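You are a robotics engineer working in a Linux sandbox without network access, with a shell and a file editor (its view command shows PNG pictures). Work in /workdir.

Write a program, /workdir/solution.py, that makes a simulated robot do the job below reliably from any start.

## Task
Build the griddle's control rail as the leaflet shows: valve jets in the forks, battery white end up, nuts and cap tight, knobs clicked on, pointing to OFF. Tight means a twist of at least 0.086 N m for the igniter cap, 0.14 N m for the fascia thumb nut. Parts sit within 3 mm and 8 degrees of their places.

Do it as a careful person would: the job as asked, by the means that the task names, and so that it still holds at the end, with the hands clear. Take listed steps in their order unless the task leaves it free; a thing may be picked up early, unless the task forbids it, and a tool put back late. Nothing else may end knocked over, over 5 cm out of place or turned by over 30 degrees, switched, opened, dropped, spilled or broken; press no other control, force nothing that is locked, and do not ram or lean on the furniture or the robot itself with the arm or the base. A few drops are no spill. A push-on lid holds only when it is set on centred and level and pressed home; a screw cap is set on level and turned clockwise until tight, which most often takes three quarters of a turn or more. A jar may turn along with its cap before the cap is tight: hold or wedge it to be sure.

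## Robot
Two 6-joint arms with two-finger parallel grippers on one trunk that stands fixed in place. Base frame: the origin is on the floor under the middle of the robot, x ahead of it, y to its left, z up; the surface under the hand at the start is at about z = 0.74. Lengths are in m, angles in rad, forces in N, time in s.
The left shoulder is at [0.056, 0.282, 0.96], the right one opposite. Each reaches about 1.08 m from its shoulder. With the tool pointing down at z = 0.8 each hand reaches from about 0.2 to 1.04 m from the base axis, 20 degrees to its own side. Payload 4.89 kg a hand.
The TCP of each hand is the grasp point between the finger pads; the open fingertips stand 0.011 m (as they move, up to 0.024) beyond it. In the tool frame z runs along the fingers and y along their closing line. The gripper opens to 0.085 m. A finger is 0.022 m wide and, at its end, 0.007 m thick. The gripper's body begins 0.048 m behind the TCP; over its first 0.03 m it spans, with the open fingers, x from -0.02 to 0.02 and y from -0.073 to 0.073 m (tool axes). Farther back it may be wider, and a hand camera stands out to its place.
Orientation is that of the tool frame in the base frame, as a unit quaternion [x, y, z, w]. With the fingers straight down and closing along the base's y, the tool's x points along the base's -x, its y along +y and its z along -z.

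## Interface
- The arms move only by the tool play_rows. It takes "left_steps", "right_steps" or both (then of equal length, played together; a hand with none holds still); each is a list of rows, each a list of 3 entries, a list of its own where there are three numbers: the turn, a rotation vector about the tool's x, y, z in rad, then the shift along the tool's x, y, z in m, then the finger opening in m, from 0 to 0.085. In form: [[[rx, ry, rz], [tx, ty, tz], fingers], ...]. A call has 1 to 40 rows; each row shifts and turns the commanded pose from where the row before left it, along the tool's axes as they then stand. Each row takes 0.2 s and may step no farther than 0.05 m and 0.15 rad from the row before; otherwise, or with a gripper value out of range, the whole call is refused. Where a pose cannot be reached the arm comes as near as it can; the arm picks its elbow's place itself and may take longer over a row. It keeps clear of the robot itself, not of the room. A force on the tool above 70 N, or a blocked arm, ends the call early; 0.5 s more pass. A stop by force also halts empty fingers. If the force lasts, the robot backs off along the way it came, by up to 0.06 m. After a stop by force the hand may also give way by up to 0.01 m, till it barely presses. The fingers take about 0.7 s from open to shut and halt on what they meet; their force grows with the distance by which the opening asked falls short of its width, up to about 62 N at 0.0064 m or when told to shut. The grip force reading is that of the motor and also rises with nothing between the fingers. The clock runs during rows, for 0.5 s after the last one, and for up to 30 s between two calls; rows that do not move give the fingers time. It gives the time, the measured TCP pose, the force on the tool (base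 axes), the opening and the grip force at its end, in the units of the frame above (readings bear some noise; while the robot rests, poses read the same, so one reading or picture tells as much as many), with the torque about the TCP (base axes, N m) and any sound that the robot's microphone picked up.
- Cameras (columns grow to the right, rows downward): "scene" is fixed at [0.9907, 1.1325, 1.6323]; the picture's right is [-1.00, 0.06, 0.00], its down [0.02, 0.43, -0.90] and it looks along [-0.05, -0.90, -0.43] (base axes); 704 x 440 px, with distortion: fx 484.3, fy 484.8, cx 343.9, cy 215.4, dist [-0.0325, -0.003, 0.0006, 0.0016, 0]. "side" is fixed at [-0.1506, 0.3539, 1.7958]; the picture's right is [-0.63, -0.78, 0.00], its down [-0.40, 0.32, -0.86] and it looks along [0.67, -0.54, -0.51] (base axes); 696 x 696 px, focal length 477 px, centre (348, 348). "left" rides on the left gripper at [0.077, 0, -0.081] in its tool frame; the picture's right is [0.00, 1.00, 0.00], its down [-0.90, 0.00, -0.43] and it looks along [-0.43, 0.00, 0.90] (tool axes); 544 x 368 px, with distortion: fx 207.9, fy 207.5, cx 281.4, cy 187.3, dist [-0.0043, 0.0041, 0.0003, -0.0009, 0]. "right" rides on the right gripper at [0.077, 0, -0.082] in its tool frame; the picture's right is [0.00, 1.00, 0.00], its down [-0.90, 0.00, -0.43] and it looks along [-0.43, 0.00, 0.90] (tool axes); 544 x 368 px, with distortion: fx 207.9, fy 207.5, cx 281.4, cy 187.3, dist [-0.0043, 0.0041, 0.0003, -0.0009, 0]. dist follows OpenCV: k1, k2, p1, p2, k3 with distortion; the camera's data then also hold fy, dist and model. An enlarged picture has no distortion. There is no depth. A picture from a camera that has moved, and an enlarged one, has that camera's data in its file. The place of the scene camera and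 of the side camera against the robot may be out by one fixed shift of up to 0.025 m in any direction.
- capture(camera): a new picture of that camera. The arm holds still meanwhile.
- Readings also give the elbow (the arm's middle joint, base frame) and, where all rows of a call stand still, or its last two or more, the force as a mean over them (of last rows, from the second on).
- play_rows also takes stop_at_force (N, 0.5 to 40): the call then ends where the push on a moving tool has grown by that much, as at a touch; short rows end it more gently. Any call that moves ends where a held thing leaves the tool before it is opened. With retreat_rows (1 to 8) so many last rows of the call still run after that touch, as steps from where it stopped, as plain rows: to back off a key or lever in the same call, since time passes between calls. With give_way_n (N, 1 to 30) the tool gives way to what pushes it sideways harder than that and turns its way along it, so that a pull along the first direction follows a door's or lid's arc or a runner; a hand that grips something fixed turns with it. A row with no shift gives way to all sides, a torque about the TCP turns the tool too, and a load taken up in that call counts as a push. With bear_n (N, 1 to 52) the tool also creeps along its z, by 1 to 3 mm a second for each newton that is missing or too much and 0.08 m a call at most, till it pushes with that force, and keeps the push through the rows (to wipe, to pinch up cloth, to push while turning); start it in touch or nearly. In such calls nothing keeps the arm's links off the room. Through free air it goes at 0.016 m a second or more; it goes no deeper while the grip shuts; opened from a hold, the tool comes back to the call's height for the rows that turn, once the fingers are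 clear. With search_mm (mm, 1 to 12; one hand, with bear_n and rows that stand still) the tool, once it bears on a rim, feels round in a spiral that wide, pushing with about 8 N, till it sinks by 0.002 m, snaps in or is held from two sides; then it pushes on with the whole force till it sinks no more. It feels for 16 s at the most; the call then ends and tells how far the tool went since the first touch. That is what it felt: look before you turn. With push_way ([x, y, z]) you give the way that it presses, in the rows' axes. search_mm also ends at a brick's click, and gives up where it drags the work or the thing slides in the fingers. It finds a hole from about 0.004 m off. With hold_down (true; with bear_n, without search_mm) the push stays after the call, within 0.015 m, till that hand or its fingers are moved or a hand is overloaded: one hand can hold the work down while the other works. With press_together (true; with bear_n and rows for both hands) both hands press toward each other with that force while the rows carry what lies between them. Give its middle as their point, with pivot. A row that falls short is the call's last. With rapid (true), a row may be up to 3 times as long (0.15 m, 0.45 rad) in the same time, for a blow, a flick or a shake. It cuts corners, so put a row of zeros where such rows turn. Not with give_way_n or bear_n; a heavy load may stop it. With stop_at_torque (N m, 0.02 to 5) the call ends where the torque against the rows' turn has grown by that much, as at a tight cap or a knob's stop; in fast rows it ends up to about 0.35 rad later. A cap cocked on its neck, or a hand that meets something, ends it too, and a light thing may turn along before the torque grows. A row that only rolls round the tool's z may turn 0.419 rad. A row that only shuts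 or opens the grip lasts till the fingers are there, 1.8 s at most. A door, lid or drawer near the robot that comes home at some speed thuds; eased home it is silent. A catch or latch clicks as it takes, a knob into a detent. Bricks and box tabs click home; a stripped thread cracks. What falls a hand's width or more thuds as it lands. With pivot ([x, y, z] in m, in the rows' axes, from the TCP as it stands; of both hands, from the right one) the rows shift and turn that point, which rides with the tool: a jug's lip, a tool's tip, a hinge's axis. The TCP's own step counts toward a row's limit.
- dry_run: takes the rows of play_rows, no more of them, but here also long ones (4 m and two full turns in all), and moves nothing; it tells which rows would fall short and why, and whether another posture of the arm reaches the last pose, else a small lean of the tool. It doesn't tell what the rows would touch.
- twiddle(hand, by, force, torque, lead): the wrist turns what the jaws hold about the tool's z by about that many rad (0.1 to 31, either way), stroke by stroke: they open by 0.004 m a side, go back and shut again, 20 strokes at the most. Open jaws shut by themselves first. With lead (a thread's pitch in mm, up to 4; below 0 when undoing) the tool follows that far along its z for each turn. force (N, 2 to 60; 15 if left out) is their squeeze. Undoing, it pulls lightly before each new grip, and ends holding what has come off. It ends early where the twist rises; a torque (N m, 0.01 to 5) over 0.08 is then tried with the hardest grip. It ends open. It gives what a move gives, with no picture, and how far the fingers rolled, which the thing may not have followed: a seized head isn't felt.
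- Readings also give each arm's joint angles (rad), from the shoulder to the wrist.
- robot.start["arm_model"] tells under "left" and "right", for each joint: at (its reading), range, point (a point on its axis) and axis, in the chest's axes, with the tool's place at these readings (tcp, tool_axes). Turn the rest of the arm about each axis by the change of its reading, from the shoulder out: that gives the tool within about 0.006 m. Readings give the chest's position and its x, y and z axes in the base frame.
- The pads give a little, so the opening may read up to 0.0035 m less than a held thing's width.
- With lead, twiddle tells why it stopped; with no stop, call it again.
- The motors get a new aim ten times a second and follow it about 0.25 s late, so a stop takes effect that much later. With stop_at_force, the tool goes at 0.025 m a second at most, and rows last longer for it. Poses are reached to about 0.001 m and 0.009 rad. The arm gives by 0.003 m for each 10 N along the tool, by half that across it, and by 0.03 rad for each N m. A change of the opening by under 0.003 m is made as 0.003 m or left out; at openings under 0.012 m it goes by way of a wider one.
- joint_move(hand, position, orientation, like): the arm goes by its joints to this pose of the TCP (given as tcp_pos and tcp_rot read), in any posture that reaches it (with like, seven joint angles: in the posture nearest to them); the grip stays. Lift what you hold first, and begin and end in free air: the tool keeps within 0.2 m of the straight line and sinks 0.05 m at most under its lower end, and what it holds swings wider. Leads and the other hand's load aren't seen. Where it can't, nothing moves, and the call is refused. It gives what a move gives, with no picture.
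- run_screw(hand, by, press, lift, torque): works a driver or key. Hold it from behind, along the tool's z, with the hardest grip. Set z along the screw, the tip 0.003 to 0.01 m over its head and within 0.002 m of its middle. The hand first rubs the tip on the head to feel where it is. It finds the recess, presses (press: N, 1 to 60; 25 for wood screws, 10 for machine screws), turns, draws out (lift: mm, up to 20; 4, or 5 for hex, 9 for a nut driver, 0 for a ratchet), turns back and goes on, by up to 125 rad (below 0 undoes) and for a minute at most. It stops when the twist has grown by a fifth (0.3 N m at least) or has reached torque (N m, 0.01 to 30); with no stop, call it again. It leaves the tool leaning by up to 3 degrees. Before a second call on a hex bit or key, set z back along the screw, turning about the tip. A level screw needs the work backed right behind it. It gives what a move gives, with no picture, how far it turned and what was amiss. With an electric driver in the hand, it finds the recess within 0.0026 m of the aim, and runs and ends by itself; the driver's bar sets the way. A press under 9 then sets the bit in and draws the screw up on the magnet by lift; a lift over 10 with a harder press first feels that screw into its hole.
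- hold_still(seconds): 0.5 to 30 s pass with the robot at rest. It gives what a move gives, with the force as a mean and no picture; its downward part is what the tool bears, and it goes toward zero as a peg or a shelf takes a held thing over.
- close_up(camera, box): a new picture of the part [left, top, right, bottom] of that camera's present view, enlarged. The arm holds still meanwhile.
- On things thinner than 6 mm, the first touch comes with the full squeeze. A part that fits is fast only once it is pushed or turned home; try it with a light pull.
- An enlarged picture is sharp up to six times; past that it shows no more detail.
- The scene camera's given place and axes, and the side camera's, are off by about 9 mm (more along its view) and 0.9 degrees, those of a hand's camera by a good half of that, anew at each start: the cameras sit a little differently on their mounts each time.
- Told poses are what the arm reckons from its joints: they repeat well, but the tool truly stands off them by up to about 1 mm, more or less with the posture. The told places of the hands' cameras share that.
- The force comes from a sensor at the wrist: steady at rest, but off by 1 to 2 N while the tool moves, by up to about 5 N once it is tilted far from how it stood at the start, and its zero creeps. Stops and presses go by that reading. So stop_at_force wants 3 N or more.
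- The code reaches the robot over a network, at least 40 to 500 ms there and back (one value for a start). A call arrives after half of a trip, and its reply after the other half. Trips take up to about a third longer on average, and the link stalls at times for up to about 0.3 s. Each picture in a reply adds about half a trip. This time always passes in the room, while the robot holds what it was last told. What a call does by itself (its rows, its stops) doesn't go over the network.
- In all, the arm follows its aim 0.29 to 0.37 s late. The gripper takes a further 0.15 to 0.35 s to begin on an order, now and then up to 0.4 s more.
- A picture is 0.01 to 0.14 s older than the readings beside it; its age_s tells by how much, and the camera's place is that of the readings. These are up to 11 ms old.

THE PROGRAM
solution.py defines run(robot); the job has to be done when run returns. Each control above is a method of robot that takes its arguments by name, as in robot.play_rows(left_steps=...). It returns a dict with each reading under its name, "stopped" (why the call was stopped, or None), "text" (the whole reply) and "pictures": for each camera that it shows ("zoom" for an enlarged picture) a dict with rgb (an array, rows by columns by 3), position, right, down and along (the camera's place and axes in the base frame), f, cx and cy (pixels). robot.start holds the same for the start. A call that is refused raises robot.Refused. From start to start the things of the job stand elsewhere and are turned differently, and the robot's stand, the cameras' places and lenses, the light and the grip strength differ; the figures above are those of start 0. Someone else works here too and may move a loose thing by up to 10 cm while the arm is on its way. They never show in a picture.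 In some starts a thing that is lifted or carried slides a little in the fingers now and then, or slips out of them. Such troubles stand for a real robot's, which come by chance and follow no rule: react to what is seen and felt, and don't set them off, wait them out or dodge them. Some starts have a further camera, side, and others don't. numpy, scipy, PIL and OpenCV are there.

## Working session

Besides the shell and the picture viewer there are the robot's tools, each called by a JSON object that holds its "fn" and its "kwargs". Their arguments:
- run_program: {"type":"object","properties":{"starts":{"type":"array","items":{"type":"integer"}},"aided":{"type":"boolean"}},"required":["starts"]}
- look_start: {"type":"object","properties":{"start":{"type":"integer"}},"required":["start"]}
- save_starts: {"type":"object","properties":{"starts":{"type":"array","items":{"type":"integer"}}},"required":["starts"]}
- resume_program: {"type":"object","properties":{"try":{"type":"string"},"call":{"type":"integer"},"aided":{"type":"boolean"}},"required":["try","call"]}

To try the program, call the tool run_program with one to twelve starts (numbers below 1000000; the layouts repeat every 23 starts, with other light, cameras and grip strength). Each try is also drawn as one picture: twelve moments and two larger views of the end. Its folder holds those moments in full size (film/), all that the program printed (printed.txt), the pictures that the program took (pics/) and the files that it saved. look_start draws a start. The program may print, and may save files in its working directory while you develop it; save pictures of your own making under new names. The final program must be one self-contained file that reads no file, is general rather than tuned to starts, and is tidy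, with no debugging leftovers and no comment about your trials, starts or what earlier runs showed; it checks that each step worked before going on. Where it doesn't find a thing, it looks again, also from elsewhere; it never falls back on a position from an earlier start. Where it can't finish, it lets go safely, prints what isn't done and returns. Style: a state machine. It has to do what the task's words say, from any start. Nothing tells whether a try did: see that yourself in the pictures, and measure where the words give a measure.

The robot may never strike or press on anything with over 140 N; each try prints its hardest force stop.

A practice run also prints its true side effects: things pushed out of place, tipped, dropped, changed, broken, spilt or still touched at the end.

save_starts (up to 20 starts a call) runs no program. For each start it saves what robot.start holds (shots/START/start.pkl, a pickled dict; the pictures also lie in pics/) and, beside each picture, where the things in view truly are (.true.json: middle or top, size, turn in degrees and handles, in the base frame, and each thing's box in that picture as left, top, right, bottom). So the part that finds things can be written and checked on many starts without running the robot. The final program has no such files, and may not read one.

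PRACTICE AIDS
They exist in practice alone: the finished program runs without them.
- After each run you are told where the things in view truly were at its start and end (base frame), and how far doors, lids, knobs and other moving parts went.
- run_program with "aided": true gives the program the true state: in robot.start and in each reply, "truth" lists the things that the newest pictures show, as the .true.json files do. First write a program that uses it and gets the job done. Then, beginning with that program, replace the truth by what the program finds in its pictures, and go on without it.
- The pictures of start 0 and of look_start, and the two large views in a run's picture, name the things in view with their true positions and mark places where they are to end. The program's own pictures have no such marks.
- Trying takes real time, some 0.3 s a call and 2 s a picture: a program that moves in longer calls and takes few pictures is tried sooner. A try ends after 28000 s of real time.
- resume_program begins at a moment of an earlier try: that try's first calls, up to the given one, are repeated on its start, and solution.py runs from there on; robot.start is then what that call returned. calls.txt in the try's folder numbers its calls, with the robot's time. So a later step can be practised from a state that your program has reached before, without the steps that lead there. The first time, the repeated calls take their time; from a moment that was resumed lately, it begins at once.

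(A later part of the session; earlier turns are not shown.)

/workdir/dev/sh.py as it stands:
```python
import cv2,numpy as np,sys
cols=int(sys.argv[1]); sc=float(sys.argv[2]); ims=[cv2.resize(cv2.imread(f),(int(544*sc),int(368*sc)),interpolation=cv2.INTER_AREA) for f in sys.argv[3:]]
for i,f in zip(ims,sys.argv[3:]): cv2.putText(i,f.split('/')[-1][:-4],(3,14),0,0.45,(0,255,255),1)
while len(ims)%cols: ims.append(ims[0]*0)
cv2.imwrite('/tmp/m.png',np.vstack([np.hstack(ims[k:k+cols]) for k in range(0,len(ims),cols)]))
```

```bash
cd /workdir/dev; cat src/75_handle.py src/77_haul.py src/25_parts.py
```

```text
# --------------------------------------------------------------------------
# Picking parts up and setting them down
# --------------------------------------------------------------------------

def refind(part, views, bench):
    """Corrects a loose part's pose by new views. Where they do not show it about as it lay, it is forgotten."""
    shape, frame = part.body
    others = bench.bodies(without=[part])
    freedom = slack(1e-4 if abs(frame[2, 2]) > 0.9999 else 0.03, 0.2, 0.005, 0.0006)
    reaches = (9, 6) * (shape is FASCIA) + (4, 3, 2, 1.3, 0.8, 0.6)
    found = Part(part.kind, respun(shape, fit(shape, frame, views, freedom, reaches, np.eye(3), others), views, others))
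    found.score = verdict(found, [Chart(view, bench, others) for view in views], bench, others)
    trace("refound", describe(found), 1000 * (found.centre - part.centre))  #dev
    snap("refound", views[0], [found.body])  #dev
    if found.score < FAIR_SCORE:
        bench.loose.remove(part)
        raise Setback(f"the {part.kind.name} is not where it was")
    if not part.kind.period:
        found.frame[:3, :3] = swing(frame[:3, 2], found.frame[:3, 2]) @ frame[:3, :3]
    part.frame = found.frame


def close_on(arm, part, grip, margin):
    """Comes down on a part from just above it and shuts the fingers."""
    tool = part.frame @ grip.tool
    arm.go(backed(tool, STANDOFF - 0.005))
    if arm.touch(tool, 5, step=0.005):
        arm.go(backed(tool, STANDOFF))
        raise Setback(f"the fingers met something on the way to the {part.kind.name}")
    arm.follow([tool])
    arm.set_fingers(0)
    arm.heard = ""
    trace("shut", grip.width, arm.width)  #dev
    if not grip.width - 4.5 * MM < arm.width < grip.width + 2 * MM:
        arm.set_fingers(opening_for(max(grip.width, arm.width), margin))
        arm.go(backed(tool, STANDOFF))
        raise Setback(f"the fingers did not close well on the {part.kind.name}")


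def pick_up(crew, move):
    """Looks at the part once more from just above it, takes it and lifts it. The grip is shunned unless all that works."""
    arm, part, grip, bench = move.arm, move.part, move.grip, crew.bench
    bench.shunned.append(part.frame @ grip.tool)
    arm.opening = opening_for(grip.width, move.margin)
    crew.travel(arm, backed(part.frame @ grip.tool, STANDOFF))
    refind(part, [arm.look(part.kind.shape.surround(part.frame, 0.02))], bench)
    bench.loose.remove(part)
    close_on(arm, part, grip, move.margin)
    tool = bench.shunned.pop()
    arm.held = Part(part.kind, inverse(grip.tool))
    if arm.touch(shifted(arm.aim, 0.03 * Z), 11, step=0.005):
        bench.shunned.append(tool)
        raise Setback(f"the {part.kind.name} is stuck")


def measure_hold(arm, view):
    """Finds how the held part really sits between the fingers, in which it may have slid and turned."""
    held, tool = arm.held, view.tool
    keep("hold", view=view, kind=held.kind.name, frame=held.frame)  #dev
    shape, centre = held.kind.shape, carry(tool, held.centre)
    spin = 0.01 if held.kind.name in ("valve", "fascia") else 0.1

    def trial(pitch, slide, give):
        guess = pose(turn(tool[:3, 1], pitch), centre + slide) @ pose(None, -centre) @ tool @ held.frame
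        frame = fit(shape, guess, [view], np.array([0.01, give, spin, 0.003, 0.0006, 0.003]), axes=tool[:3, :3])
        return Part(held.kind, frame, edge_support(shape, frame, [view]))

    slides = [-depth * MM * Z for depth in (0, 3, 6, 9, 12)] + [aside * MM * tool[:3, 0] for aside in (-5, -2.5, 2.5)]
    pitches = np.array([0, 1, -1, 2, -2]) * 0.006 / shape.radius
    straight = max((trial(0, slide, 0.006) for slide in slides), key=lambda part: part.score)
    askew = max((trial(pitch, slide, 0.06) for pitch in pitches for slide in slides), key=lambda part: part.score)
    best = askew if askew.score > straight.score + 0.06 else straight
    if best.score < 0.4:
        raise Setback(f"the {held.kind.name} is not seen between the fingers")
    best.frame = respun(*best.body, [view])
    offset = likeliest_offset(best.centre - centre, unit(best.centre - view.eye), 40e-6 / shape.radius)
    for p in (best,): trace("hold", round(straight.score, 2), round(askew.score, 2), round(edge_support(*best.body, [view]), 2), tw(pose(None, held.centre), pose(tool[:3, :3].T @ p.frame[:3, :3] @ held.frame[:3, :3].T, carry(inverse(tool), p.centre))), (1000 * offset @ tool[:3, :3]).round(2) if p is best else "")  #dev
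    arm.held = Part(held.kind, inverse(tool) @ shifted(best.frame, centre + offset - best.centre))


def likeliest_offset(seen, sight, range_doubt):
    """One picture tells little along its line of sight. A small offset is taken as it is, a large one as a slide down."""
    across = np.linalg.norm(np.cross(seen, sight))
    expected = np.diag(np.array([0.7 * MM, 0.7 * MM, max(0.7 * MM, 2 * (across - MM))]) ** 2)
    return expected @ np.linalg.solve(expected + range_doubt ** 2 * np.outer(sight, sight), seen)


def check_hold(arm):
    measure_hold(arm, arm.look(arm.held.kind.shape.surround(arm.tool @ arm.held.frame, 0.015)))


def let_go(arm, margin):
    """Opens the fingers and draws them back."""
    arm.held = None
    arm.set_fingers(opening_for(arm.width + MM, margin))
    arm.go(backed(arm.aim, STANDOFF), step=0.025)


def put_down(crew, arm, target):
    """Sets the held part down at a free place. One that is left on its side may roll, so it is looked at anew."""
    crew.travel(arm, shifted(target @ inverse(arm.held.frame), 0.03 * Z))
    check_hold(arm)
    tool = aligned(arm, target, any_spin=True)
    arm.go(shifted(tool, 0.025 * Z))
    if arm.touch(shifted(tool, 0.005 * Z), 4, step=0.005):
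        arm.go(shifted(tool, 0.03 * Z))
        raise Setback("the spot for setting a part down is not free")
    arm.touch(shifted(tool, -0.005 * Z), 3, step=0.001)
    frame = shifted(tool @ arm.held.frame, (arm.tool - tool)[:3, 3] * [1, 1, 0])
    part = Part(arm.held.kind, righted(arm.held.kind.shape, frame))
    let_go(arm, MARGINS[0])
    if target[2, 2] > 0.999:
        crew.bench.loose.append(part)
    else:
        crew.bench.admit(filter(None, [crew.inspect(Seed(part.centre, [part.kind], 1), arm)]))


def righted(shape, frame):
    """Where a part comes to rest: one that is let go leaning a little falls onto its foot."""
    corners = carry(frame, shape.corners)
    foot = corners[corners[:, 2].argmin()]
    return pose(swing(frame[:3, 2], Z), foot) @ pose(None, -foot) @ frame if frame[2, 2] > 0.7 else frame


def lift(arm):
    if arm.tool[2, 3] < HIGH_LEVEL - 0.06:
        arm.go(arm.raised(arm.aim, arm.aim[2, 3] + 0.05), step=0.01)


def leave(arm):
    """Lowers what the hand holds, if anything, until it rests on what is under it, and lets it go."""
    if arm.held:
        arm.touch(shifted(arm.aim, (TABLE_LEVEL - arm.aim[2, 3]) * Z), 4, step=0.004)
        let_go(arm, MARGINS[0])


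def aligned(arm, target, any_spin=False):
    """The tool pose that has the held part at the target; a round part's own spin is left out."""
    frame = arm.held.frame
    if any_spin or not arm.held.kind.period:
        now = arm.aim @ frame
        target = pose(swing(now[:3, 2], target[:3, 2]) @ now[:3, :3], target[:3, 3])
    return target @ inverse(frame)

# --------------------------------------------------------------------------
# Where one hand cannot reach the fascia's middle, both hands bring it nearer: their shut fingers
# lean forward and press on its ends
# --------------------------------------------------------------------------

HAUL_LIFT, HAUL_GAP, HAUL_GIVE, HAUL_PRESS = 6 * MM, 6 * MM, 12 * MM, 18
SHUT_FINGERS = block("black", (-11, 11), (-7.4, 7.4), (-6, fingertip(0) / MM)).corners


@dataclass
class Haul:
    """Each hand's pose in the fascia's frame, and the fascia's pose at the end."""
    part: Part
    holds: list
    target: np.ndarray


def inner_face(hold):
    """The corners of the shut fingertips that face the fascia, from the level of its underside."""
    corners = carry(hold, SHUT_FINGERS) - FASCIA_UNDERSIDE * Z
    return corners[np.argsort(np.sign(hold[1, 3]) * corners[:, 1])[:4]]


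def at_end(hold, frame, bench):
    """A pose in the fascia's frame, shifted till the shut fingertips meet its end just off the ground."""
    for _ in range(3):
        corners = carry(frame @ hold, SHUT_FINGERS)
        hold = shifted(hold, (1.2 * MM - np.min(corners[:, 2] - bench.ground(corners, 3 * MM))) * Z)
        inner = inner_face(hold)
        cut = np.array([inner[inner[:, 2].argmin()]]
                       + [a + (b - a) * a[2] / (a[2] - b[2]) for a in inner for b in inner if a[2] < 0 < b[2]])
        middle = (cut[:, 0].min() + cut[:, 0].max()) / 2
        hold = shifted(hold, (0.05 * frame[2, 0] - middle, np.sign(hold[1, 3]) * FASCIA_END - cut[-1, 1], 0))
    return hold


def end_holds(arm, frame, bench):
    """The poses, in the fascia's frame, at which a hand can press on the end on its side; the most upright first."""
    facing = np.sign(frame[1, 1])
    end = facing * arm.side
    attitudes = sorted(itertools.product(np.arange(0, 1, 0.12), (0.08, 0.16, 0.33), np.arange(4)),
                       key=lambda angles: angles[0] + angles[1] + 0.1 * (angles[2] % 2))
    holds = (at_end(pose(turn(X, -end * outward) @ turn(Y, -facing * forward) @ turn(Z, azimuth * np.pi / 2) @ TOOL_DOWN,
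                         (0, end * FASCIA_END, 0.02)), frame, bench) for forward, outward, azimuth in attitudes)
    return [hold for hold in holds if inner_face(hold)[:, 2].min() < -1.5 * MM]


def beside(tool, frame, distance):
    """A hand's pose moved outward, along the fascia."""
    return shifted(tool, distance * frame[:3, 1] * np.sign((tool - frame)[:3, 3] @ frame[:3, 1]))


def haul_way(start, target):
    """Up, across and down. The fascia keeps whatever lean it has until it is let go."""
    yaw = angle_about(Z, start[:3, 1], target[:3, 1])
    end = pose(turn(Z, yaw) @ start[:3, :3], target[:3, 3])
    end = shifted(end, (target[2, 3] - FASCIA.lowest(end)) * Z)
    level = max(FASCIA.lowest(start), target[2, 3]) + HAUL_LIFT
    return [start] + [shifted(frame, (level - FASCIA.lowest(frame)) * Z) for frame in (start, end)] + [end]


def plan_haul(planner):
    """The shortest haul to where one hand can take the fascia; failing that, one that goes part of the way."""
    crew, room, start = planner.crew, planner.room, planner.part.frame
    bench = crew.bench

    def is_free(frame):
        return room.off_things(FASCIA, frame, 6 * MM) >= 6 * MM

    def bears(arm, hold, frame, margin):
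        return (room.takes_shut(arm, frame @ hold, margin)
                and arm.kinematics.reaches(beside(frame @ hold, frame, -HAUL_GIVE)))

    def comes(arm, hold, frame, margin):
        tool = beside(frame @ hold, frame, HAUL_GAP)
        return room.takes_shut(arm, tool, margin) and room.takes_shut(arm, shifted(tool, 0.05 * Z), margin)

    holds = [[hold for hold in end_holds(arm, start, bench) if not bench.shuns(start @ hold)
              and bears(arm, hold, start, MARGINS[1]) and comes(arm, hold, start, MARGINS[1])] for arm in crew.arms]
    if start[2, 2] < 0.9 or not all(holds):
        return None
    rotation = bench.rail[:3, :3] @ turn(Z, np.pi * (start[1, 1] < 0))
    places = Grid(bench.board, (0.087, 0.145), (-0.3, 0.3), 0.01).points[:, ::2].reshape(-1, 3)
    targets = [pose(rotation, place) for place in places if is_free(pose(rotation, place))]
    ready = [target for target in sorted(targets, key=lambda target: gap(target, start))
             if all(planner.direct(shifted(target, offset), MARGINS[0]) for offset in (0.004 * X, -0.004 * X))]

    def to_go(frame):
        return min((gap(frame, target) for target in ready), default=0)

    for target in ready + sorted((target for target in targets if 0 < to_go(target) < to_go(start) - 0.015), key=to_go):
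        _, lifted, across, end = haul_way(start, target)
        frames = [end] + [blend(lifted, across, share) for share in np.linspace(1, 0, 6)]
        if all(map(is_free, frames[:-1])):
            chosen = [next((hold for hold in choice if comes(arm, hold, end, MARGINS[0])
                            and all(bears(arm, hold, frame, MARGINS[0]) for frame in frames)), None)
                      for arm, choice in zip(crew.arms, holds)]
            if all(hold is not None for hold in chosen):
                return Haul(planner.part, chosen, target)
    return None


def flank(crew, haul):
    """Looks at the fascia's ends and sets a hand down beside each. Returns the holds as they now are."""
    part, bench, views = haul.part, crew.bench, []
    for arm, hold in zip(crew.arms, haul.holds):
        arm.opening = 0.0
        crew.travel(arm, shifted(beside(part.frame @ hold, part.frame, HAUL_GAP), 0.05 * Z), alone=not views)
        views.append(arm.look(ball(carry(part.frame, hold[:3, 3] * [0, 0.85, 0]), 0.09)))
    refind(part, views, bench)
    part.frame = rested(part.frame, bench)
    holds = [at_end(hold, part.frame, bench) for hold in haul.holds]
    for arm, hold in zip(crew.arms, holds):
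        tool = beside(part.frame @ hold, part.frame, HAUL_GAP)
        arm.go(shifted(tool, 0.04 * Z))
        if arm.touch(shifted(tool, 0.002 * Z), 6, step=0.005):
            bench.shunned.append(part.frame @ hold)
            raise Setback("the fingers met something beside the fascia")
        arm.follow([tool])
    return holds


def carry_out(crew, haul):
    """Presses the fascia between both hands, carries it and draws the hands off."""
    part, bench, (left, right) = haul.part, crew.bench, crew.arms
    tools = [part.frame @ hold for hold in flank(crew, haul)]
    way = haul_way(part.frame, haul.target)
    frames = [way[0]] + [frame for start, end in zip(way, way[1:]) for frame in left.line(start, end, 0.005)]
    stretches = [[way[0]] * 7] + [frames[first:first + Arm.MOST_ROWS + 1]
                                  for first in range(0, len(frames) - 1, Arm.MOST_ROWS)]
    crew.play_both([arm.line(arm.aim, tool, 1) * 2 for arm, tool in zip(crew.arms, tools)])
    bench.loose.remove(part)
    for since, *ahead in stretches:
        crew.play_both([[frame @ inverse(since) @ arm.aim for frame in ahead] for arm in crew.arms],
                       bear_n=HAUL_PRESS, press_together=True)
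        trace("span", 1000 * (gap(left.tool, right.tool) - gap(*tools)))  #dev
        if gap(left.tool, right.tool) < gap(*tools) - HAUL_GIVE:
            bench.shunned += tools
            raise Setback("the fascia slipped from between the hands")
    crew.play_both([[beside(arm.aim, way[-1], share * 0.012) for share in (0.3, 0.6, 1, 1)] for arm in crew.arms])
    crew.play_both([[shifted(arm.aim, share * 0.06 * Z) for share in (0.3, 0.6, 1)] for arm in crew.arms])
    part.frame = haul.target
    bench.loose.append(part)

# --------------------------------------------------------------------------
# The parts. Each frame has its origin under the part's middle; on the finished rail all frames are
# parallel, with x toward the forks and y toward the gas inlet.
# --------------------------------------------------------------------------

SOCKETS = (145, 80, -80, -145)
POSTS = (195, -195)
BOARD_HEIGHT = 12 * MM
WIDE_OPEN = 85 * MM
BOARD_SPAN, NAME_PLATE = ((-150, 180), (-420, 420)), ((-149, -130), (316, 420))
FASCIA_END, FASCIA_TOP, FASCIA_UNDERSIDE, DIAL_PITCH = 215 * MM, 10.8 * MM, 9.3 * MM, 65 * MM


def rail_pieces():
    pieces = [block("black", (-16, 16), (-210, 210), (15, 39), 1.0),
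              block("steel", (-16, 16), (-16, 16), (39, 51)),
              lathe("brass", (210, 11), (220, 11), at=(0, 0, 27), axis=Y, sides=6, outlined=False),
              lathe("brass", (220, 7), (236, 7), at=(0, 0, 27), axis=Y, sides=12, outlined=False)]
    for side in (-1, 1):
        pieces += [stroke((13.8 * side, -13, 51), (13.8 * side, 13, 51)),
                   stroke((-13, 13.8 * side, 51), (13, 13.8 * side, 51)),
                   block("steel", (-50, 50), (170 * side - 14.7, 170 * side + 14.7), (0, 3))]
    for y in SOCKETS:
        pieces += [lathe("brass", (39, 11.9), (51, 11.9), at=(0, y, 0)), rim(6.6, (0, y, 50)), rim(7.7, (0, y, 51)),
                   block("steel", (24.3, 31.7), (y + 5.7, y + 8.7), (39, 61.3)),
                   block("steel", (24.3, 31.7), (y - 8.7, y - 5.7), (39, 61.3)),
                   block("steel", (16, 32), (y - 9, y + 9), (36, 39), outlined=False)]
    for y in POSTS:
        pieces += [lathe("steel", (39, 8), (75, 8), at=(0, y, 0)),
                   lathe("steel", (75, 2.8), (91.2, 2.8), (92, 2.0), at=(0, y, 0), sides=12)]
    return pieces


def fascia_pieces():
    pieces = [block("sage", (-29, 29), (-215, 215), (0, 10.8)), rim(11.4, (0, 0, 10.8))]
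    for y in SOCKETS:
        pieces += [rim(5.5, (0, y, 10.8)), rim(28, (0, y, 10.8))]
    return pieces + [rim(3.5, (0, y, 10.8)) for y in POSTS]


RAIL = Shape(*rail_pieces(), spacing=2)
FASCIA = Shape(*fascia_pieces(), spacing=3, most_per_edge=28,
               hollow=Shape(block("other", (-27, 27), (-216, 216), (-1, 9)), spacing=20))
MAT = Shape(block("mat", *(np.array(BOARD_SPAN) + (2, -2)), (-0.4, 0)), spacing=12)
VALVE = Shape(lathe("brass", (0, 5.5), (0.8, 6.3), (11, 6.3)),
              block("brass", (-10.9, 10.9), (-10.9, 10.9), (11, 33), 1.8),
              lathe("brass", (33, 4), (60.3, 4), (61.3, 3), sides=16),
              lathe("brass", (11, 4.4), (32, 4.4), at=(0, 0, 17), axis=X, sides=16),
              lathe("brass", (32.6, 4.8), (40.8, 4.8), at=(0, 0, 17), axis=X, sides=16))
BARREL = Shape(block("black", (-13, 13), (-13, 13), (0, 12)),
               lathe("black", (12, 13.5), (33.2, 13.5), (34, 12.7)),
               lathe("black", (34, 10.5), (52.2, 10.5), (52.9, 9.8)), rim(8.4, (0, 0, 52.9)))
BATTERY = Shape(lathe("green", (0, 6.95), (35, 6.95)), lathe("white", (35, 6.95), (47.9, 6.95), (48.4, 6.45)),
                lathe("steel", (48.4, 2.5), (50, 2.5), sides=12))
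CAP = Shape(lathe("black", (0, 14.6), (21.8, 14.6), (22.7, 13.8)),
            lathe("red", (22.7, 11.1), (24.5, 11.1), (27.5, 8.1)), rim(11.3, (0, 0, 0), -Z))
NUT = Shape(lathe("steel", (0, 6.6), (3.8, 6.6)), lathe("steel", (3.8, 10.85), (13.5, 10.85)),
            rim(3.4, (0, 0, 13.5)), rim(3.4, (0, 0, 0), -Z))
KNOB = Shape(lathe("brown", (0, 17.9), (4.8, 17.9), (6.5, 16.1)),
             lathe("brown", (6.5, 12.1), (23.2, 12.1), (25.2, 10.1)),
             block("brown", (9, 19.2), (-4.4, 4.4), (6, 23.3), 1.3),
             block("white", (0, 11.5), (-1.6, 1.6), (25.2, 25.7)),
             block("white", (12, 18), (-1.6, 1.6), (23.3, 23.8)), rim(4.6, (0, 0, 0), -Z))
STANDS = Shape(*[lathe("beech", (0, 14.4), (12, 14.4), at=(x, y, 0), sides=16)
                 for x, y in itertools.product((-70, 30), (280, 355))],
               lathe("beech", (0, 14.9), (14, 14.9), at=(-105, 70, 0), sides=16), spacing=3)


@dataclass(frozen=True, eq=False)
class Kind:
    name: str
    shape: Shape
    places: tuple      # the (y, z) of each one on the finished rail
    period: float      # the turn about its axis that leaves it the same, or zero if any turn does
    telltales: tuple   # the materials that give it away in a picture
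    fingertips: tuple  # how far down it the fingers may reach to put it in its place
    azimuths: tuple    # and from which sides
    entry: float       # how far above its place it first meets its counterpart
    drop: float = 0.0  # how far above its place it is let go
    leans: tuple = (0,)  # how far the tool may lean against its axis
    standing: tuple = (0,)  # the tilts at which it may be let go to end up standing
    lying: float = np.pi / 2  # its tilt when it lies on its side


KINDS = {kind.name: kind for kind in (
    Kind("barrel", BARREL, ((0, 39),), np.pi / 2, ("black",), (16,), (0, np.pi / 6, np.pi / 3), 12 * MM),
    Kind("valve", VALVE, tuple((y, 40) for y in SOCKETS), 2 * np.pi, ("brass",), (14,), (0, np.pi), 11 * MM),
    Kind("fascia", FASCIA, ((0, 66),), 2 * np.pi, (), (1.6,), (np.pi / 2, -np.pi / 2), 35 * MM,
         leans=(0, 0.2, -0.2)),
    Kind("nut", NUT, tuple((y, 77) for y in POSTS), 0.0, ("steel", "white"), (3.5,), (0,), 15 * MM),
    Kind("battery", BATTERY, ((0, 52),), 0.0, ("green", "white"), (36,), (0,), 40 * MM, 7 * MM),
    Kind("cap", CAP, ((0, 82),), 0.0, ("black", "red"), (6, 13.7), (0,), 14 * MM),
    Kind("knob", KNOB, tuple((y, 81) for y in SOCKETS), 2 * np.pi, ("brown",), (9, 13.7),
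         tuple(side + turned for turned in (np.pi / 16, -np.pi / 16) for side in (0, np.pi)), 21 * MM,
         standing=(0, 0.3, 0.55), lying=np.radians(111)))}


@dataclass(eq=False)
class Part:
    kind: Kind
    frame: np.ndarray
    score: float = 0.0

    @property
    def body(self):
        return self.kind.shape, self.frame

    @property
    def centre(self):
        return carry(self.frame, self.kind.shape.centre)

    @property
    def tilt(self):
        return angle_between(self.frame[:3, 2], Z)

    def distances(self, points):
        return self.kind.shape.depths(carry(inverse(self.frame), points))


def fingertip(opening):
    """How far the fingertips stand beyond the TCP."""
    return np.sqrt(0.0575 ** 2 - (opening / 2 - 0.0055) ** 2) - 0.0332


def link(width, *corners):
    """A flat link of the gripper from its (y, z) outline."""
    return Solid(np.array([(x, y, z) for x in (-width, width) for y, z in corners]) * MM, "black", False)


@functools.cache
def _gripper(opening, fingers_only):
    pad, tip = opening / 2, fingertip(opening * MM) / MM
    knee = 55.2 + 6.9 * opening / 85, -63.5 - 23.8 * opening / 85
    pieces = [block("black", (-31, 31), (-38, 38), (-95, -65), 8, False),
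              lathe("black", (-240, 52), (-80, 52), sides=12, outlined=False),
              Solid(np.array([(x, y, z) for x, z in ((56, -87), (97, -68), (108, -92), (66, -112), (35, -125))
                              for y in (-45, 45)]) * MM, "other", False)]
    for side in (-1, 1):
        outlines = [(11, (pad, tip), (pad + 7.3, tip), (pad + 8.5, tip - 38), (pad, tip - 38)),
                    (13.5, (pad + 5, tip - 20), (pad + 12, tip - 22), (pad + 31, tip - 48), (pad + 28, tip - 57),
                     (pad + 2, tip - 48)),
                    (19.5, (pad + 2, tip - 42), (pad + 12, tip - 40), (20, -80), (8, -76)),
                    (9, (pad + 21, tip - 52), (pad + 30, tip - 46), (knee[0] + 7, knee[1]), (knee[0], knee[1] - 7),
                     (30, -90))]
        pieces += [link(width, *[(side * y, z) for y, z in corners]) for width, *corners in outlines]
    return Shape(*pieces[3 * fingers_only:], spacing=5)


def gripper_shape(opening, fingers_only=False):
    return _gripper(round(opening / MM), fingers_only)
```

```bash
cd /workdir/runs/033_start100; grep -n -E "height|touch|STATE (insert|draw_back)|hold |after|DONE|SETBACK" log.txt | head -60 | cut -c1-220
```

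```text
149:[105] hold 0.81 0.82 0.81 [-0.08 -0.11 -0.81 -1.54 -0.81  2.02] [-0.35 -0.91  0.53]
152:[105] STATE insert
157:[109] touch (1.25, array([-0.17,  0.23]), array([0.22, 0.16, 0.06]))
159:[110] height (1.25, array([-0.12,  0.29]), array([ 0.16, -0.06,  0.06]))
168:[114] after 0.87 [ 0.07 -0.01  0.27  0.38 -0.08  0.91]
170:[114] DONE barrel
187:[123] hold 0.75 0.77 0.75 [-0.31  0.04 -0.11 -0.07 -0.76  0.32] [ 0.04 -0.77  0.19]
190:[123] STATE insert
195:[127] touch (10.35, array([-0.52,  0.09]), array([ 0.08, -0.07, -0.12]))
198:[129] height (0.35, array([0.73, 0.07]), array([ 0.19, -0.3 , -0.12]))
207:[133] after 0.79 [ 0.25 -0.06 -0.73 -0.21  0.38  0.48]
209:[133] DONE valve
226:[142] hold 0.74 0.74 0.74 [ 0.07  0.03 -0.01 -0.34 -0.6   0.91] [ 0.06 -0.63  0.47]
229:[142] STATE insert
234:[146] touch (3.89, array([0.34, 0.27]), array([ 0.27, -0.09, -0.1 ]))
236:[147] height (-0.01, array([ 0.12, -0.21]), array([ 0.15, -0.2 , -0.1 ]))
245:[151] after 0.77 [ 0.27 -0.04 -0.78  0.03  0.11  0.17]
247:[151] DONE valve
265:[161] hold 0.52 0.64 0.64 [ -0.06 -10.05  -0.14   1.74  -0.74  -0.34] [ 1.17 -0.75  0.43]
268:[161] STATE insert
273:[165] touch (9.78, array([-0.66,  0.82]), array([ 0.18, -0.05, -0.06]))
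276:[167] hold 0.6 0.74 0.74 [-0.27  8.62  0.11 -0.08 -0.41 -1.4 ] [-0.51 -0.42 -0.82]
277:[167] height (9.75, array([2.35, 1.04]), array([-0.09, -8.78, -0.24]))
278:[168]    > 3 l {'bear_n': 10, 'search_mm': 4} [788.8 -84.8 834.2] F [0.2 0.1 1.5] M [0.01 0.08 0.03] w 0.0219 the left tool went since the first touch: [-0.001, 0.0009, -0.0051] | stopped in row 3 (left hand): it san
281:[170] hold 0.76 0.76 0.76 [-0.08 -0.    0.13  0.37 -0.04 -0.6 ] [ 0.08 -0.05 -0.22]
282:[170] height (4.77, array([1.22, 1.7 ]), array([-0.28, -8.66, -0.38]))
284:[171] STATE draw_back
289:[174] hold 0.74 0.74 0.74 [-0.03  0.01  0.08  0.33  0.07 -0.21] [ 0.18  0.07 -0.01]
292:[174] STATE insert
297:[178] touch (10.01, array([0.38, 0.74]), array([0.13, 0.17, 0.16]))
300:[180] hold 0.75 0.75 0.75 [ 0.05  0.02  0.01  0.11  0.02 -0.21] [ 0.01  0.01 -0.08]
301:[180] height (9.29, array([0.4 , 1.22]), array([0.3 , 0.15, 0.15]))
302:[181]    > 3 l {'bear_n': 10, 'search_mm': 4} [793.  -84.9 830. ] F [ 1.1 -0.3  0.6] M [-0.03 -0.05  0.01] w 0.0219 the left tool went since the first touch: [-0.0008, 0.0008, 0.0001] | stopped in row 3 (left hand): 
304:[182] height (0.21, array([0.34, 1.53]), array([-0.62, -1.  ,  0.13]))
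313:[186] after 0.79 [ 0.09 -0.15  0.07 -0.34  0.23  0.37]
315:[186] DONE valve
332:[195] hold 0.56 0.63 0.63 [-0.04 -8.99 -0.14 -0.14 -0.81  2.39] [ 0.36 -0.8   1.72]
335:[195] STATE insert
340:[199] touch (10.99, array([-0.28,  0.35]), array([-0.15,  0.05, -0.06]))
343:[201] hold 0.61 0.72 0.72 [-0.29  8.44  0.07 -0.17 -0.39 -1.31] [-0.55 -0.4  -0.8 ]
344:[201] height (10.95, array([2.62, 0.56]), array([-0.57, -8.62, -0.18]))
345:[202]    > 3 l {'bear_n': 10, 'search_mm': 4} [790.2 -19.9 835.8] F [0.6 0.5 1.1] M [-0.05 -0.03  0.04] w 0.0219 the left tool went since the first touch: [-0.0014, 0.0012, -0.0061] | stopped in row 3 (left hand): it
348:[204] hold 0.72 0.71 0.72 [-0.09 -0.01  0.1   0.44 -0.03 -0.62] [ 0.13 -0.03 -0.21]
349:[204] height (4.82, array([0.95, 2.15]), array([-0.07, -7.93, -0.28]))
351:[205] STATE draw_back
356:[208] hold 0.72 0.72 0.72 [-0.03  0.02  0.03  0.25  0.07 -0.06] [0.17 0.07 0.05]
359:[208] STATE insert
364:[212] touch (10.16, array([0.37, 1.02]), array([ 0.12, -0.04,  0.29]))
367:[214] hold 0.71 0.71 0.71 [-0.01  0.04  0.01 -0.55 -0.04  0.33] [-0.31 -0.04  0.01]
368:[214] height (9.34, array([0.15, 1.66]), array([ 0.11, -0.19,  0.28]))
369:[215]    > 3 l {'bear_n': 10, 'search_mm': 4} [794.5 -20.3 831.6] F [ 0.9 -0.1  1.5] M [ 0.04 -0.02  0.03] w 0.0219 the left tool went since the first touch: [-0.0003, 0.0004, -0.009] | stopped in row 3 (left hand): 
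371:[216] height (0.34, array([0.01, 1.55]), array([-0.35, -0.42,  0.28]))
380:[220] after 0.79 [ 0.07 -0.18  0.21 -0.55  0.32  0.41]
382:[220] DONE valve
405:[234] hold 0.86 0.85 0.86 [-0.01 -0.2  -0.02 -1.03 -0.94 -0.62] [-1.02 -0.95 -0.64]
407:[234] STATE insert
412:[238] touch (1.24, array([0.78, 0.07]), array([0.03, 0.01, 0.1 ]))
414:[239] height (1.24, array([0.88, 0.07]), array([0.03, 0.01, 0.1 ]))
423:[243] after 0.87 [ 0.11  0.05  0.06 -0.83 -0.49  0.84]
425:[243] DONE fascia
```

```bash
cd /workdir/dev; cat exp/devlog.py; cat build.sh; cat lg.sh
```

```text
# ---- dev only ----
import pickle, re, time as _time, os as _os
np.set_printoptions(precision=4, suppress=True, linewidth=200)
_log=open('log.txt','w',buffering=1); _n=[0]
def trace(*a): print(f'[{_n[0]}]',*[round(float(x),4) if isinstance(x,(float,np.floating)) else x for x in a],file=_log)
def tw(a,b): return np.r_[np.degrees(turn_between(a,b)),1000*(b[:3,3]-a[:3,3])].round(2)
def describe(p):
    if p is None: return 'none'
    return f"{p.kind.name} {np.round(carry(p.frame,(p.kind.shape.corners.min(0)+p.kind.shape.corners.max(0))/2)*1000,1)} yaw {np.degrees(np.arctan2(p.frame[1,0],p.frame[0,0])):.1f} tilt {np.degrees(p.tilt):.1f} s {p.score:.2f}"
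class Logged:
    def __init__(s,r): s.r=r; s.start=r.start; s.Refused=r.Refused; s.truth=r.start.get('truth'); pickle.dump({**r.start,'pictures':{h:{**r.start['pictures'][h],'rgb':np.zeros(r.start['pictures'][h]['rgb'].shape[:2]+(0,))} for h in HANDS if h in r.start.get('pictures',{})}},open('start.pk','wb'))
    def __getattr__(s,name):
        f=getattr(s.r,name)
        def g(**k):
            _n[0]+=1; r=f(**k)
            if 'truth' in r: s.truth=r['truth']
            h=k.get('hand') or k.get('camera') or ('left' if 'left_steps' in k else 'right')
            o={a:b for a,b in k.items() if not a.endswith('_steps') and a not in('hand','camera','push_way')}
            if name in('close_up','capture'): trace('   *',name,h,f"t={r.get('time')}"); return r
            loud=name!='play_rows' or o or r['stopped']
            txt=' | '.join(l for l in r['text'].splitlines() if l and not l.startswith(('left_','right_','time','chest','truth','left joints allow','right joints allow')))
            trace('   >' if loud else '   .',name if name!='play_rows' else len(k.get(h+'_steps',[])),h[0],o or '',np.round(np.array(r[h+'_tcp_pos'])*1000,1),'F',np.round(r[h+'_ft_force'],1),'M',np.round(r[h+'_moment'],2),'w',r[h+'_opening'],re.sub(r'head pan, tilt: \[[^]]*\]|; the commanded pose[^|]*','',txt)[:500])
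            return r
        return g
def save_state(crew,name='state.pk',**more):
    b=crew.bench
    pickle.dump(dict(board=b.board,rail=b.rail,span=b.table_span,loose=[(p.kind.name,p.frame) for p in b.loose],fitted=[(p.kind.name,p.frame) for p in b.fitted],
        cams=[(a.camera.mount,a.camera.correction,a.camera.gains,a.camera.focal,a.camera.middle,a.camera.size) for a in crew.arms],kin=[a.kinematics.__dict__ for a in crew.arms],call=_n[0],**more),open(name,'wb'))
    trace('SAVED',name)
def load_state(robot,path):
    s=pickle.load(open(path,'rb')); crew=Crew.__new__(Crew); crew.arms=[]; crew.surveys=1
    rep=robot.hold_still(seconds=0.5)
    for h,c,k in zip(HANDS,s['cams'],s['kin']):
        a=Arm.__new__(Arm); a.robot,a.hand,a.reply=robot,h,rep; a.kinematics=Kinematics.__new__(Kinematics); a.kinematics.__dict__=k
        a.aim,a.doubt,a.opening,a.side,a.held=a.tool,1.0,min(a.width,WIDE_OPEN),(1 if h=='left' else -1),None; a.heard=''
        a.camera=Camera.__new__(Camera); a.camera.mount,a.camera.correction,a.camera.gains,a.camera.focal,a.camera.middle,a.camera.size=c; crew.arms.append(a)
    b=crew.bench=Bench.__new__(Bench); b.board,b.rail,b.table_span=s.get('board',s['rail']),s['rail'],s['span']
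    b.shunned=[]; b.loose=[Part(KINDS[n],f) for n,f in s['loose']]; b.fitted=[Part(KINDS[n],f) for n,f in s['fitted']]
    _n[0]=s['call']+1
    return crew,s
def snap(name,view,items):
    im=view.rgb.copy()
    for k,(shape,frame) in enumerate(items):
        e=Edges.of(shape,frame,view,items[:k]+items[k+1:]).seek(0.7*MM)
        for p,s in zip(e.pixels,e.support()): cv2.circle(im,tuple(np.round(p*16).astype(int)),14,(0,255,0) if s>0.5 else (255,0,255),-1,cv2.LINE_AA,4)
    cv2.imwrite(f'{name}_{_n[0]}.jpg',im[...,::-1])
def truth_of(robot,*names):
    trace('truth',[(t['name'],t['centre'],t.get('yaw'),t.get('tilt'),t.get('foot_top_z')) for t in robot.truth or [] if any(n in t['name'] for n in names)])
def hh(arm,seat): return round(1000*height_over(arm,seat),2), (1000*((arm.tool@arm.held.frame)[:2,3]-seat[:2,3])).round(2), np.degrees(turn_between(seat,arm.tool@arm.held.frame)).round(2)

def keep(name,view,**k):
    c=view.camera
    pickle.dump(dict(png=cv2.imencode('.png',view.rgb)[1],told=view.told,focal=view.focal,middle=view.middle,opening=view.opening,cam=(c.mount,c.correction,c.gains,c.focal,c.middle,c.size),**k),open(f'{name}_{_n[0]}.pk','wb'))
#!/bin/bash
# build.sh [extra.py ...] : concatenates the sources into solution.py. With extras: dev build (devlog + extras); without: lines marked #dev are stripped
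cd /workdir
if [ $# -gt 0 ]; then cat dev/src/*.py dev/exp/devlog.py "$@" > solution.py; else cat dev/src/*.py | grep -v '#dev$' > solution.py; fi
python3 -m py_compile solution.py && wc -l solution.py
#!/bin/bash
# lg.sh RUN FROM_REGEX [N] [WIDTH]: filtered log
awk -v p="$2" '$0~p{f=1} f' /workdir/runs/$1/log.txt | grep -v '^\[[0-9]*\]    [.*]' | grep -v 'STATE\|SAVED\|truth' | sed 's/; the commanded pose.*//; s/, .push_way.: \[[^]]*\]//; s/head pan, tilt: \[[^]]*\]//; s/the force on the tool changed by as much as was asked/touch/; s/array//g' | tr -s ' ' | cut -c1-${4:-330} | head -${3:-60}
```

```bash
cd /workdir/runs/033_start100; ls | head -100 | tr '\n' ' '; sed -n 248,290p log.txt | cut -c1-260
```

```text
after_114.jpg after_133.jpg after_151.jpg after_186.jpg after_220.jpg after_243.jpg after_277.jpg after_308.jpg after_324.jpg after_383.jpg after_406.jpg after_427.jpg after_450.jpg after_499.jpg calls.txt film film.png hold_105.pk hold_123.pk hold_142.pk hold_161.pk hold_167.pk hold_170.pk hold_174.pk hold_180.pk hold_195.pk hold_201.pk hold_204.pk hold_208.pk hold_214.pk hold_234.pk hold_252.pk hold_286.pk hold_317.pk hold_333.pk hold_351.pk hold_365.pk hold_392.pk hold_398.pk hold_415.pk hold_436.pk hold_442.pk hold_485.pk hold_491.pk log.txt pics present_105.jpg present_123.jpg present_142.jpg present_161.jpg present_174.jpg present_195.jpg present_208.jpg present_234.jpg present_252.jpg present_286.jpg present_317.jpg present_365.jpg present_392.jpg present_415.jpg present_436.jpg present_485.jpg printed.txt refound_116.jpg refound_135.jpg refound_154.jpg refound_188.jpg refound_227.jpg refound_245.jpg refound_279.jpg refound_310.jpg refound_326.jpg refound_344.jpg refound_358.jpg refound_385.jpg refound_408.jpg refound_429.jpg refound_452.jpg refound_478.jpg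 refound_98.jpg solution.py start.pk state1.pk state10.pk state11.pk state12.pk state13.pk state14.pk state2.pk state3.pk state4.pk state5.pk state6.pk state7.pk state8.pk state9.pk [151] SAVED state3.pk
[151] STATE choose
[151] MOVE valve [750.5 233.1 783.2] yaw 98.0 tilt 0.0 s 0.75 ('left', True, 0.0025) [ 0.7943 -0.0858  0.7923]
[151] STATE pick
[152]    . 13 r  [ 480.7 -600.6 1052.4] F [-0.1 -0.6 -0.4] M [ 0.08 -0.03 -0.02] w 0.0309 
[153]    . 12 l  [752.5 218.8 854.1] F [0.  0.5 0.1] M [-0.06  0.    0.02] w 0.0303 
[154]    * close_up left t=None
[154] refound valve [750.4 232.9 783.2] yaw 98.0 tilt 0.0 s 0.68 [-0.0863 -0.1873 -0.0618]
[155]    . 2 l  [752.3 219.  849.7] F [-0.3  0.1  0.1] M [-0.03 -0.04  0.04] w 0.0303 
[156]    > 12 l {'stop_at_force': 5} [751.7 218.  789.6] F [-0.1  0.2  0.2] M [-0.03 -0.02  0.03] w 0.0303 
[157]    . 2 l  [751.7 218.  789.6] F [-0.4  0.5 -0.3] M [-0.06 -0.06  0.03] w 0.0303 
[158]    . 1 l  [751.7 218.  789.7] F [-0.3  0.1  0.3] M [-0.01 -0.03  0.03] w 0.0219 
[158] shut 0.0218 0.0219
[159]    > 7 l {'stop_at_force': 11} [752.2 217.8 818.7] F [-0.1  0.2 -1.6] M [-0.04 -0.02 -0.01] w 0.0219 
[159] STATE line_up
[160]    . 16 l  [763.7 -85.6 861.6] F [-0.3  0.  -0.8] M [ 0.   -0.02  0.03] w 0.0219 
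[161]    * close_up left t=None
[161] hold 0.52 0.64 0.64 [ -0.06 -10.05  -0.14   1.74  -0.74  -0.34] [ 1.17 -0.75  0.43]
[161] track 0.7 [-0.    0.   -0.01 -0.02  0.31  0.41]
[161] counterpart [-0.    0.   -0.   -0.01 -0.    0.  ]
[161] STATE insert
[162]    . 3 l  [790.1 -86.2 862. ] F [-0.3  0.3 -1.3] M [-0.06 -0.06  0.02] w 0.0219 
[163]    . 2 l  [790.1 -86.7 845.5] F [ 0.   0.1 -1.2] M [0.   0.01 0.02] w 0.0219 
[164]    . 2 l  [790.3 -86.4 844.2] F [-0.1  0.2 -1.1] M [-0.01 -0.01  0.03] w 0.0219 
[165]    > 10 l {'stop_at_force': 4} [789.9 -85.5 839.3] F [-1.3  0.5 -0.4] M [ 0.   -0.03  0.04] w 0.0219 stopped in row 6 (left hand): the force on the tool changed by as much as was asked
[165] touch (9.78, array([-0.66,  0.82]), array([ 0.18, -0.05, -0.06]))
[166]    > 6 l {'bear_n': 10} [789.9 -85.6 839.3] F [-5.7  3.3  8.1] M [0.04 0.02 0.06] w 0.0219 
[167]    * close_up left t=None
[167] hold 0.6 0.74 0.74 [-0.27  8.62  0.11 -0.08 -0.41 -1.4 ] [-0.51 -0.42 -0.82]
[167] height (9.75, array([2.35, 1.04]), array([-0.09, -8.78, -0.24]))
[168]    > 3 l {'bear_n': 10, 'search_mm': 4} [788.8 -84.8 834.2] F [0.2 0.1 1.5] M [0.01 0.08 0.03] w 0.0219 the left tool went since the first touch: [-0.001, 0.0009, -0.0051] | stopped in row 3 (left hand): it sank and bears again, or is held from two sides
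[169]    > 6 l {'bear_n': 10} [788.8 -84.9 834.1] F [-1.   1.2  8.8] M [0.06 0.16 0.04] w 0.0219 
[170]    * close_up left t=None
[170] hold 0.76 0.76 0.76 [-0.08 -0.    0.13  0.37 -0.04 -0.6 ] [ 0.08 -0.05 -0.22]
[170] height (4.77, array([1.22, 1.7 ]), array([-0.28, -8.66, -0.38]))
[171]    > 6 l {'bear_n': 2} [788.8 -84.9 834.2] F [0.6 0.  0.5] M [0.   0.06 0.03] w 0.0219 
[171] STATE draw_back
[172]    > 10 l {'stop_at_force': 8} [788.8 -85.2 861.9] F [-0.1  0.2 -1.5] M [-0.03 -0.05  0.  ] w 0.0219 
[172] STATE line_up
[173]    . 3 l  [763.4 -86.5 861.6] F [ 0.1  0.4 -0.7] M [-0.05  0.02  0.01] w 0.0219 
[174]    * close_up left t=None
[174] hold 0.74 0.74 0.74 [-0.03  0.01  0.08  0.33  0.07 -0.21] [ 0.18  0.07 -0.01]
[174] track 0.69 [-0.    0.   -0.01  0.4  -0.18  0.4 ]
```

```bash
cd /workdir/dev; python3 sh.py 3 1.0 ../runs/033_start100/present_142.jpg ../runs/033_start100/present_161.jpg ../runs/033_start100/present_174.jpg; cat lib.py | head -80; ls
```

```text
"""dev helpers: loads the sources into this namespace"""
import glob as _g, pickle, time, sys
for _f in sorted(_g.glob('/workdir/dev/src/*.py')):
    exec(compile(open(_f).read(), _f, 'exec'))
np.set_printoptions(precision=4, suppress=True, linewidth=160)
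def load(n):
    d=pickle.load(open(f'/workdir/data/{n}.pkl','rb')); s=d['start']
    cams={h:Camera(s['pictures'][h],pose(Rotation.from_quat(s[h+'_tcp_rot']).as_matrix(),s[h+'_tcp_pos'])) for h in HANDS}
    for v in d['views']: v['view']=View(v['picture'],cams[v['hand']],v['opening'])
    d['cams']=cams
    return d
def tile(ims,cols,out='/tmp/m.png',scale=1.0,labels=None):
    ims=[cv2.resize(np.ascontiguousarray(i),None,fx=scale,fy=scale,interpolation=cv2.INTER_AREA if scale<1 else cv2.INTER_CUBIC) for i in ims]
    H=max(i.shape[0] for i in ims);W=max(i.shape[1] for i in ims)
    o=np.zeros(((len(ims)+cols-1)//cols*H,cols*W,3),np.uint8)
    for k,i in enumerate(ims):
        if labels: cv2.putText(i,str(labels[k]),(3,14),0,0.45,(255,255,0),1)
        o[k//cols*H:k//cols*H+i.shape[0],k%cols*W:k%cols*W+i.shape[1]]=i
    cv2.imwrite(out,o[:,:,::-1])
def overlay(view,items,zoom=1,others=()):
    im=cv2.resize(view.rgb,None,fx=zoom,fy=zoom,interpolation=cv2.INTER_CUBIC) if zoom!=1 else view.rgb.copy()
    for shape,frame in items:
        e=Edges.of(shape,frame,view,others).seek(0.7*MM)
        for p,s in zip((e.pixels+0.5)*zoom-0.5,e.support()):
            cv2.circle(im,tuple(np.round(p*16).astype(int)),16,(0,255,0) if s>0.5 else (255,0,255),-1,cv2.LINE_AA,4)
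    return im
def load_cal(n):
    d=load(n); q,cal=pickle.load(open('/workdir/data/cal.pk','rb'))
    for h in HANDS: d['cams'][h].correction=cal[n,h]
    return d
def hulls(view,shape,frame,im=None):
    im=view.rgb.copy() if im is None else im
    for s in shape.solids:
        p,z=view.project(carry(frame,s.corners))
        if z.min()>0.005: cv2.polylines(im,[cv2.convexHull(np.round(p).astype(np.int32))],True,(0,255,0),1)
    return im
def load2(n):
    d=load(n); cal=pickle.load(open('/workdir/data/cal2.pk','rb'))
    for h in HANDS: _,d['cams'][h].correction,d['cams'][h].gains=cal[n,h]
    d['rail']=pose(None,[*cal[n,'right'][0][:2,3],0.752]); return d
def tw(a,b): return np.r_[np.degrees(turn_between(a,b)),1000*(b[:3,3]-a[:3,3])].round(2)
def trace(*a): pass
def describe(p): return p and f"{p.kind.name} {np.round(carry(p.frame,(p.kind.shape.corners.min(0)+p.kind.shape.corners.max(0))/2)*1000,1)} yaw {np.degrees(np.arctan2(p.frame[1,0],p.frame[0,0])):.1f} tilt {np.degrees(p.tilt):.1f} s {p.score:.2f}"
import json as _json
def snap(*a): pass
def run_views(run,state):
    """views of a run's zoom pictures (in order), with the calibration of a saved state"""
    s=pickle.load(open(state,'rb')); cams=[]
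    for c in s['cams']:
        cam=Camera.__new__(Camera); cam.mount,cam.correction,cam.gains,cam.focal,cam.middle,cam.size=c; cams.append(cam)
    return s,cams,sorted(_g.glob(f'/workdir/runs/{run}/pics/*_zoom.png'))
def view_of(path,cam,opening):
    j=_json.load(open(path[:-4]+'.json')); j['rgb']=cv2.imread(path)[...,::-1]; return View(j,cam,opening)
def run_pics(run,state='state1.pk'):
    """{call number: (path, camera)} of a run's zoom pictures, and the state"""
    s,cams,paths=run_views(run,f'/workdir/runs/{run}/{state}')
    log=[l for l in open(f'/workdir/runs/{run}/log.txt')]; out={}; k=0; w={'l':.085,'r':.085}
    import re
    for l in log:
        m=re.match(r'\[(\d+)\]    [.>] \S+ ([lr]) .* w ([\d.]+)',l)
        if m: w[m[2]]=float(m[3])
        m=re.match(r'\[(\d+)\]    \* close_up (\w+)',l)
        if m: out[int(m[1])]=(paths[k],cams[m[2]=='right'],w[m[2][0]]); k+=1
    return (lambda n: view_of(*out[n])),s
def keep(*a,**k): pass
def kept(path):
    d=pickle.load(open(path,'rb')); cam=Camera.__new__(Camera); cam.mount,cam.correction,cam.gains,cam.focal,cam.middle,cam.size=d['cam']; T=d['told']
    d['view']=View(dict(rgb=cv2.imdecode(d['png'],1),right=T[:3,0],down=T[:3,1],along=T[:3,2],position=T[:3,3],f=d['focal'],cx=d['middle'][0]+.5,cy=d['middle'][1]+.5),cam,d['opening']); return d
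import re as _re, os as _os
class Replay:
    """the zoom pictures of a run as views, by call number"""
    def __init__(s,run):
        s.dir=f'/workdir/runs/{run}'; n=int(run.split('start')[1])
        st=pickle.load(open(s.dir+'/start.pk' if _os.path.exists(s.dir+'/start.pk') else f'/workdir/shots/{n}/start.pkl','rb'))
        class R: start=st
        s.crew=Crew(R); s.cams={a.hand:a.camera for a in s.crew.arms}
        paths=sorted(_g.glob(s.dir+'/pics/*_zoom.png'),key=lambda p:int(_os.path.basename(p).split('_')[0])); s.shots={}; k=0; w={'l':.085,'r':.085}
        s.log=open(s.dir+'/log.txt').read().splitlines()
        for l in s.log:
            m=_re.match(r'\[(\d+)\]    [.>] \S+ ([lr]) .* w ([\d.]+)',l)
_a.py
_b.py
_c.py
_d.py
_e.py
_f.py
_g.py
_h.py
_i.py
_j.py
_k.py
_l.py
_m.py
_n.py
_o.py
_p.py
_q.py
_r.py
_s.py
_t.py
_u.py
_v.py
base0.py
build.sh
dimfit.py
ed.py
exp
lg.sh
lib.py
models0.py
mont.py
pool.pk
sh.py
src
src_026
src_028
```

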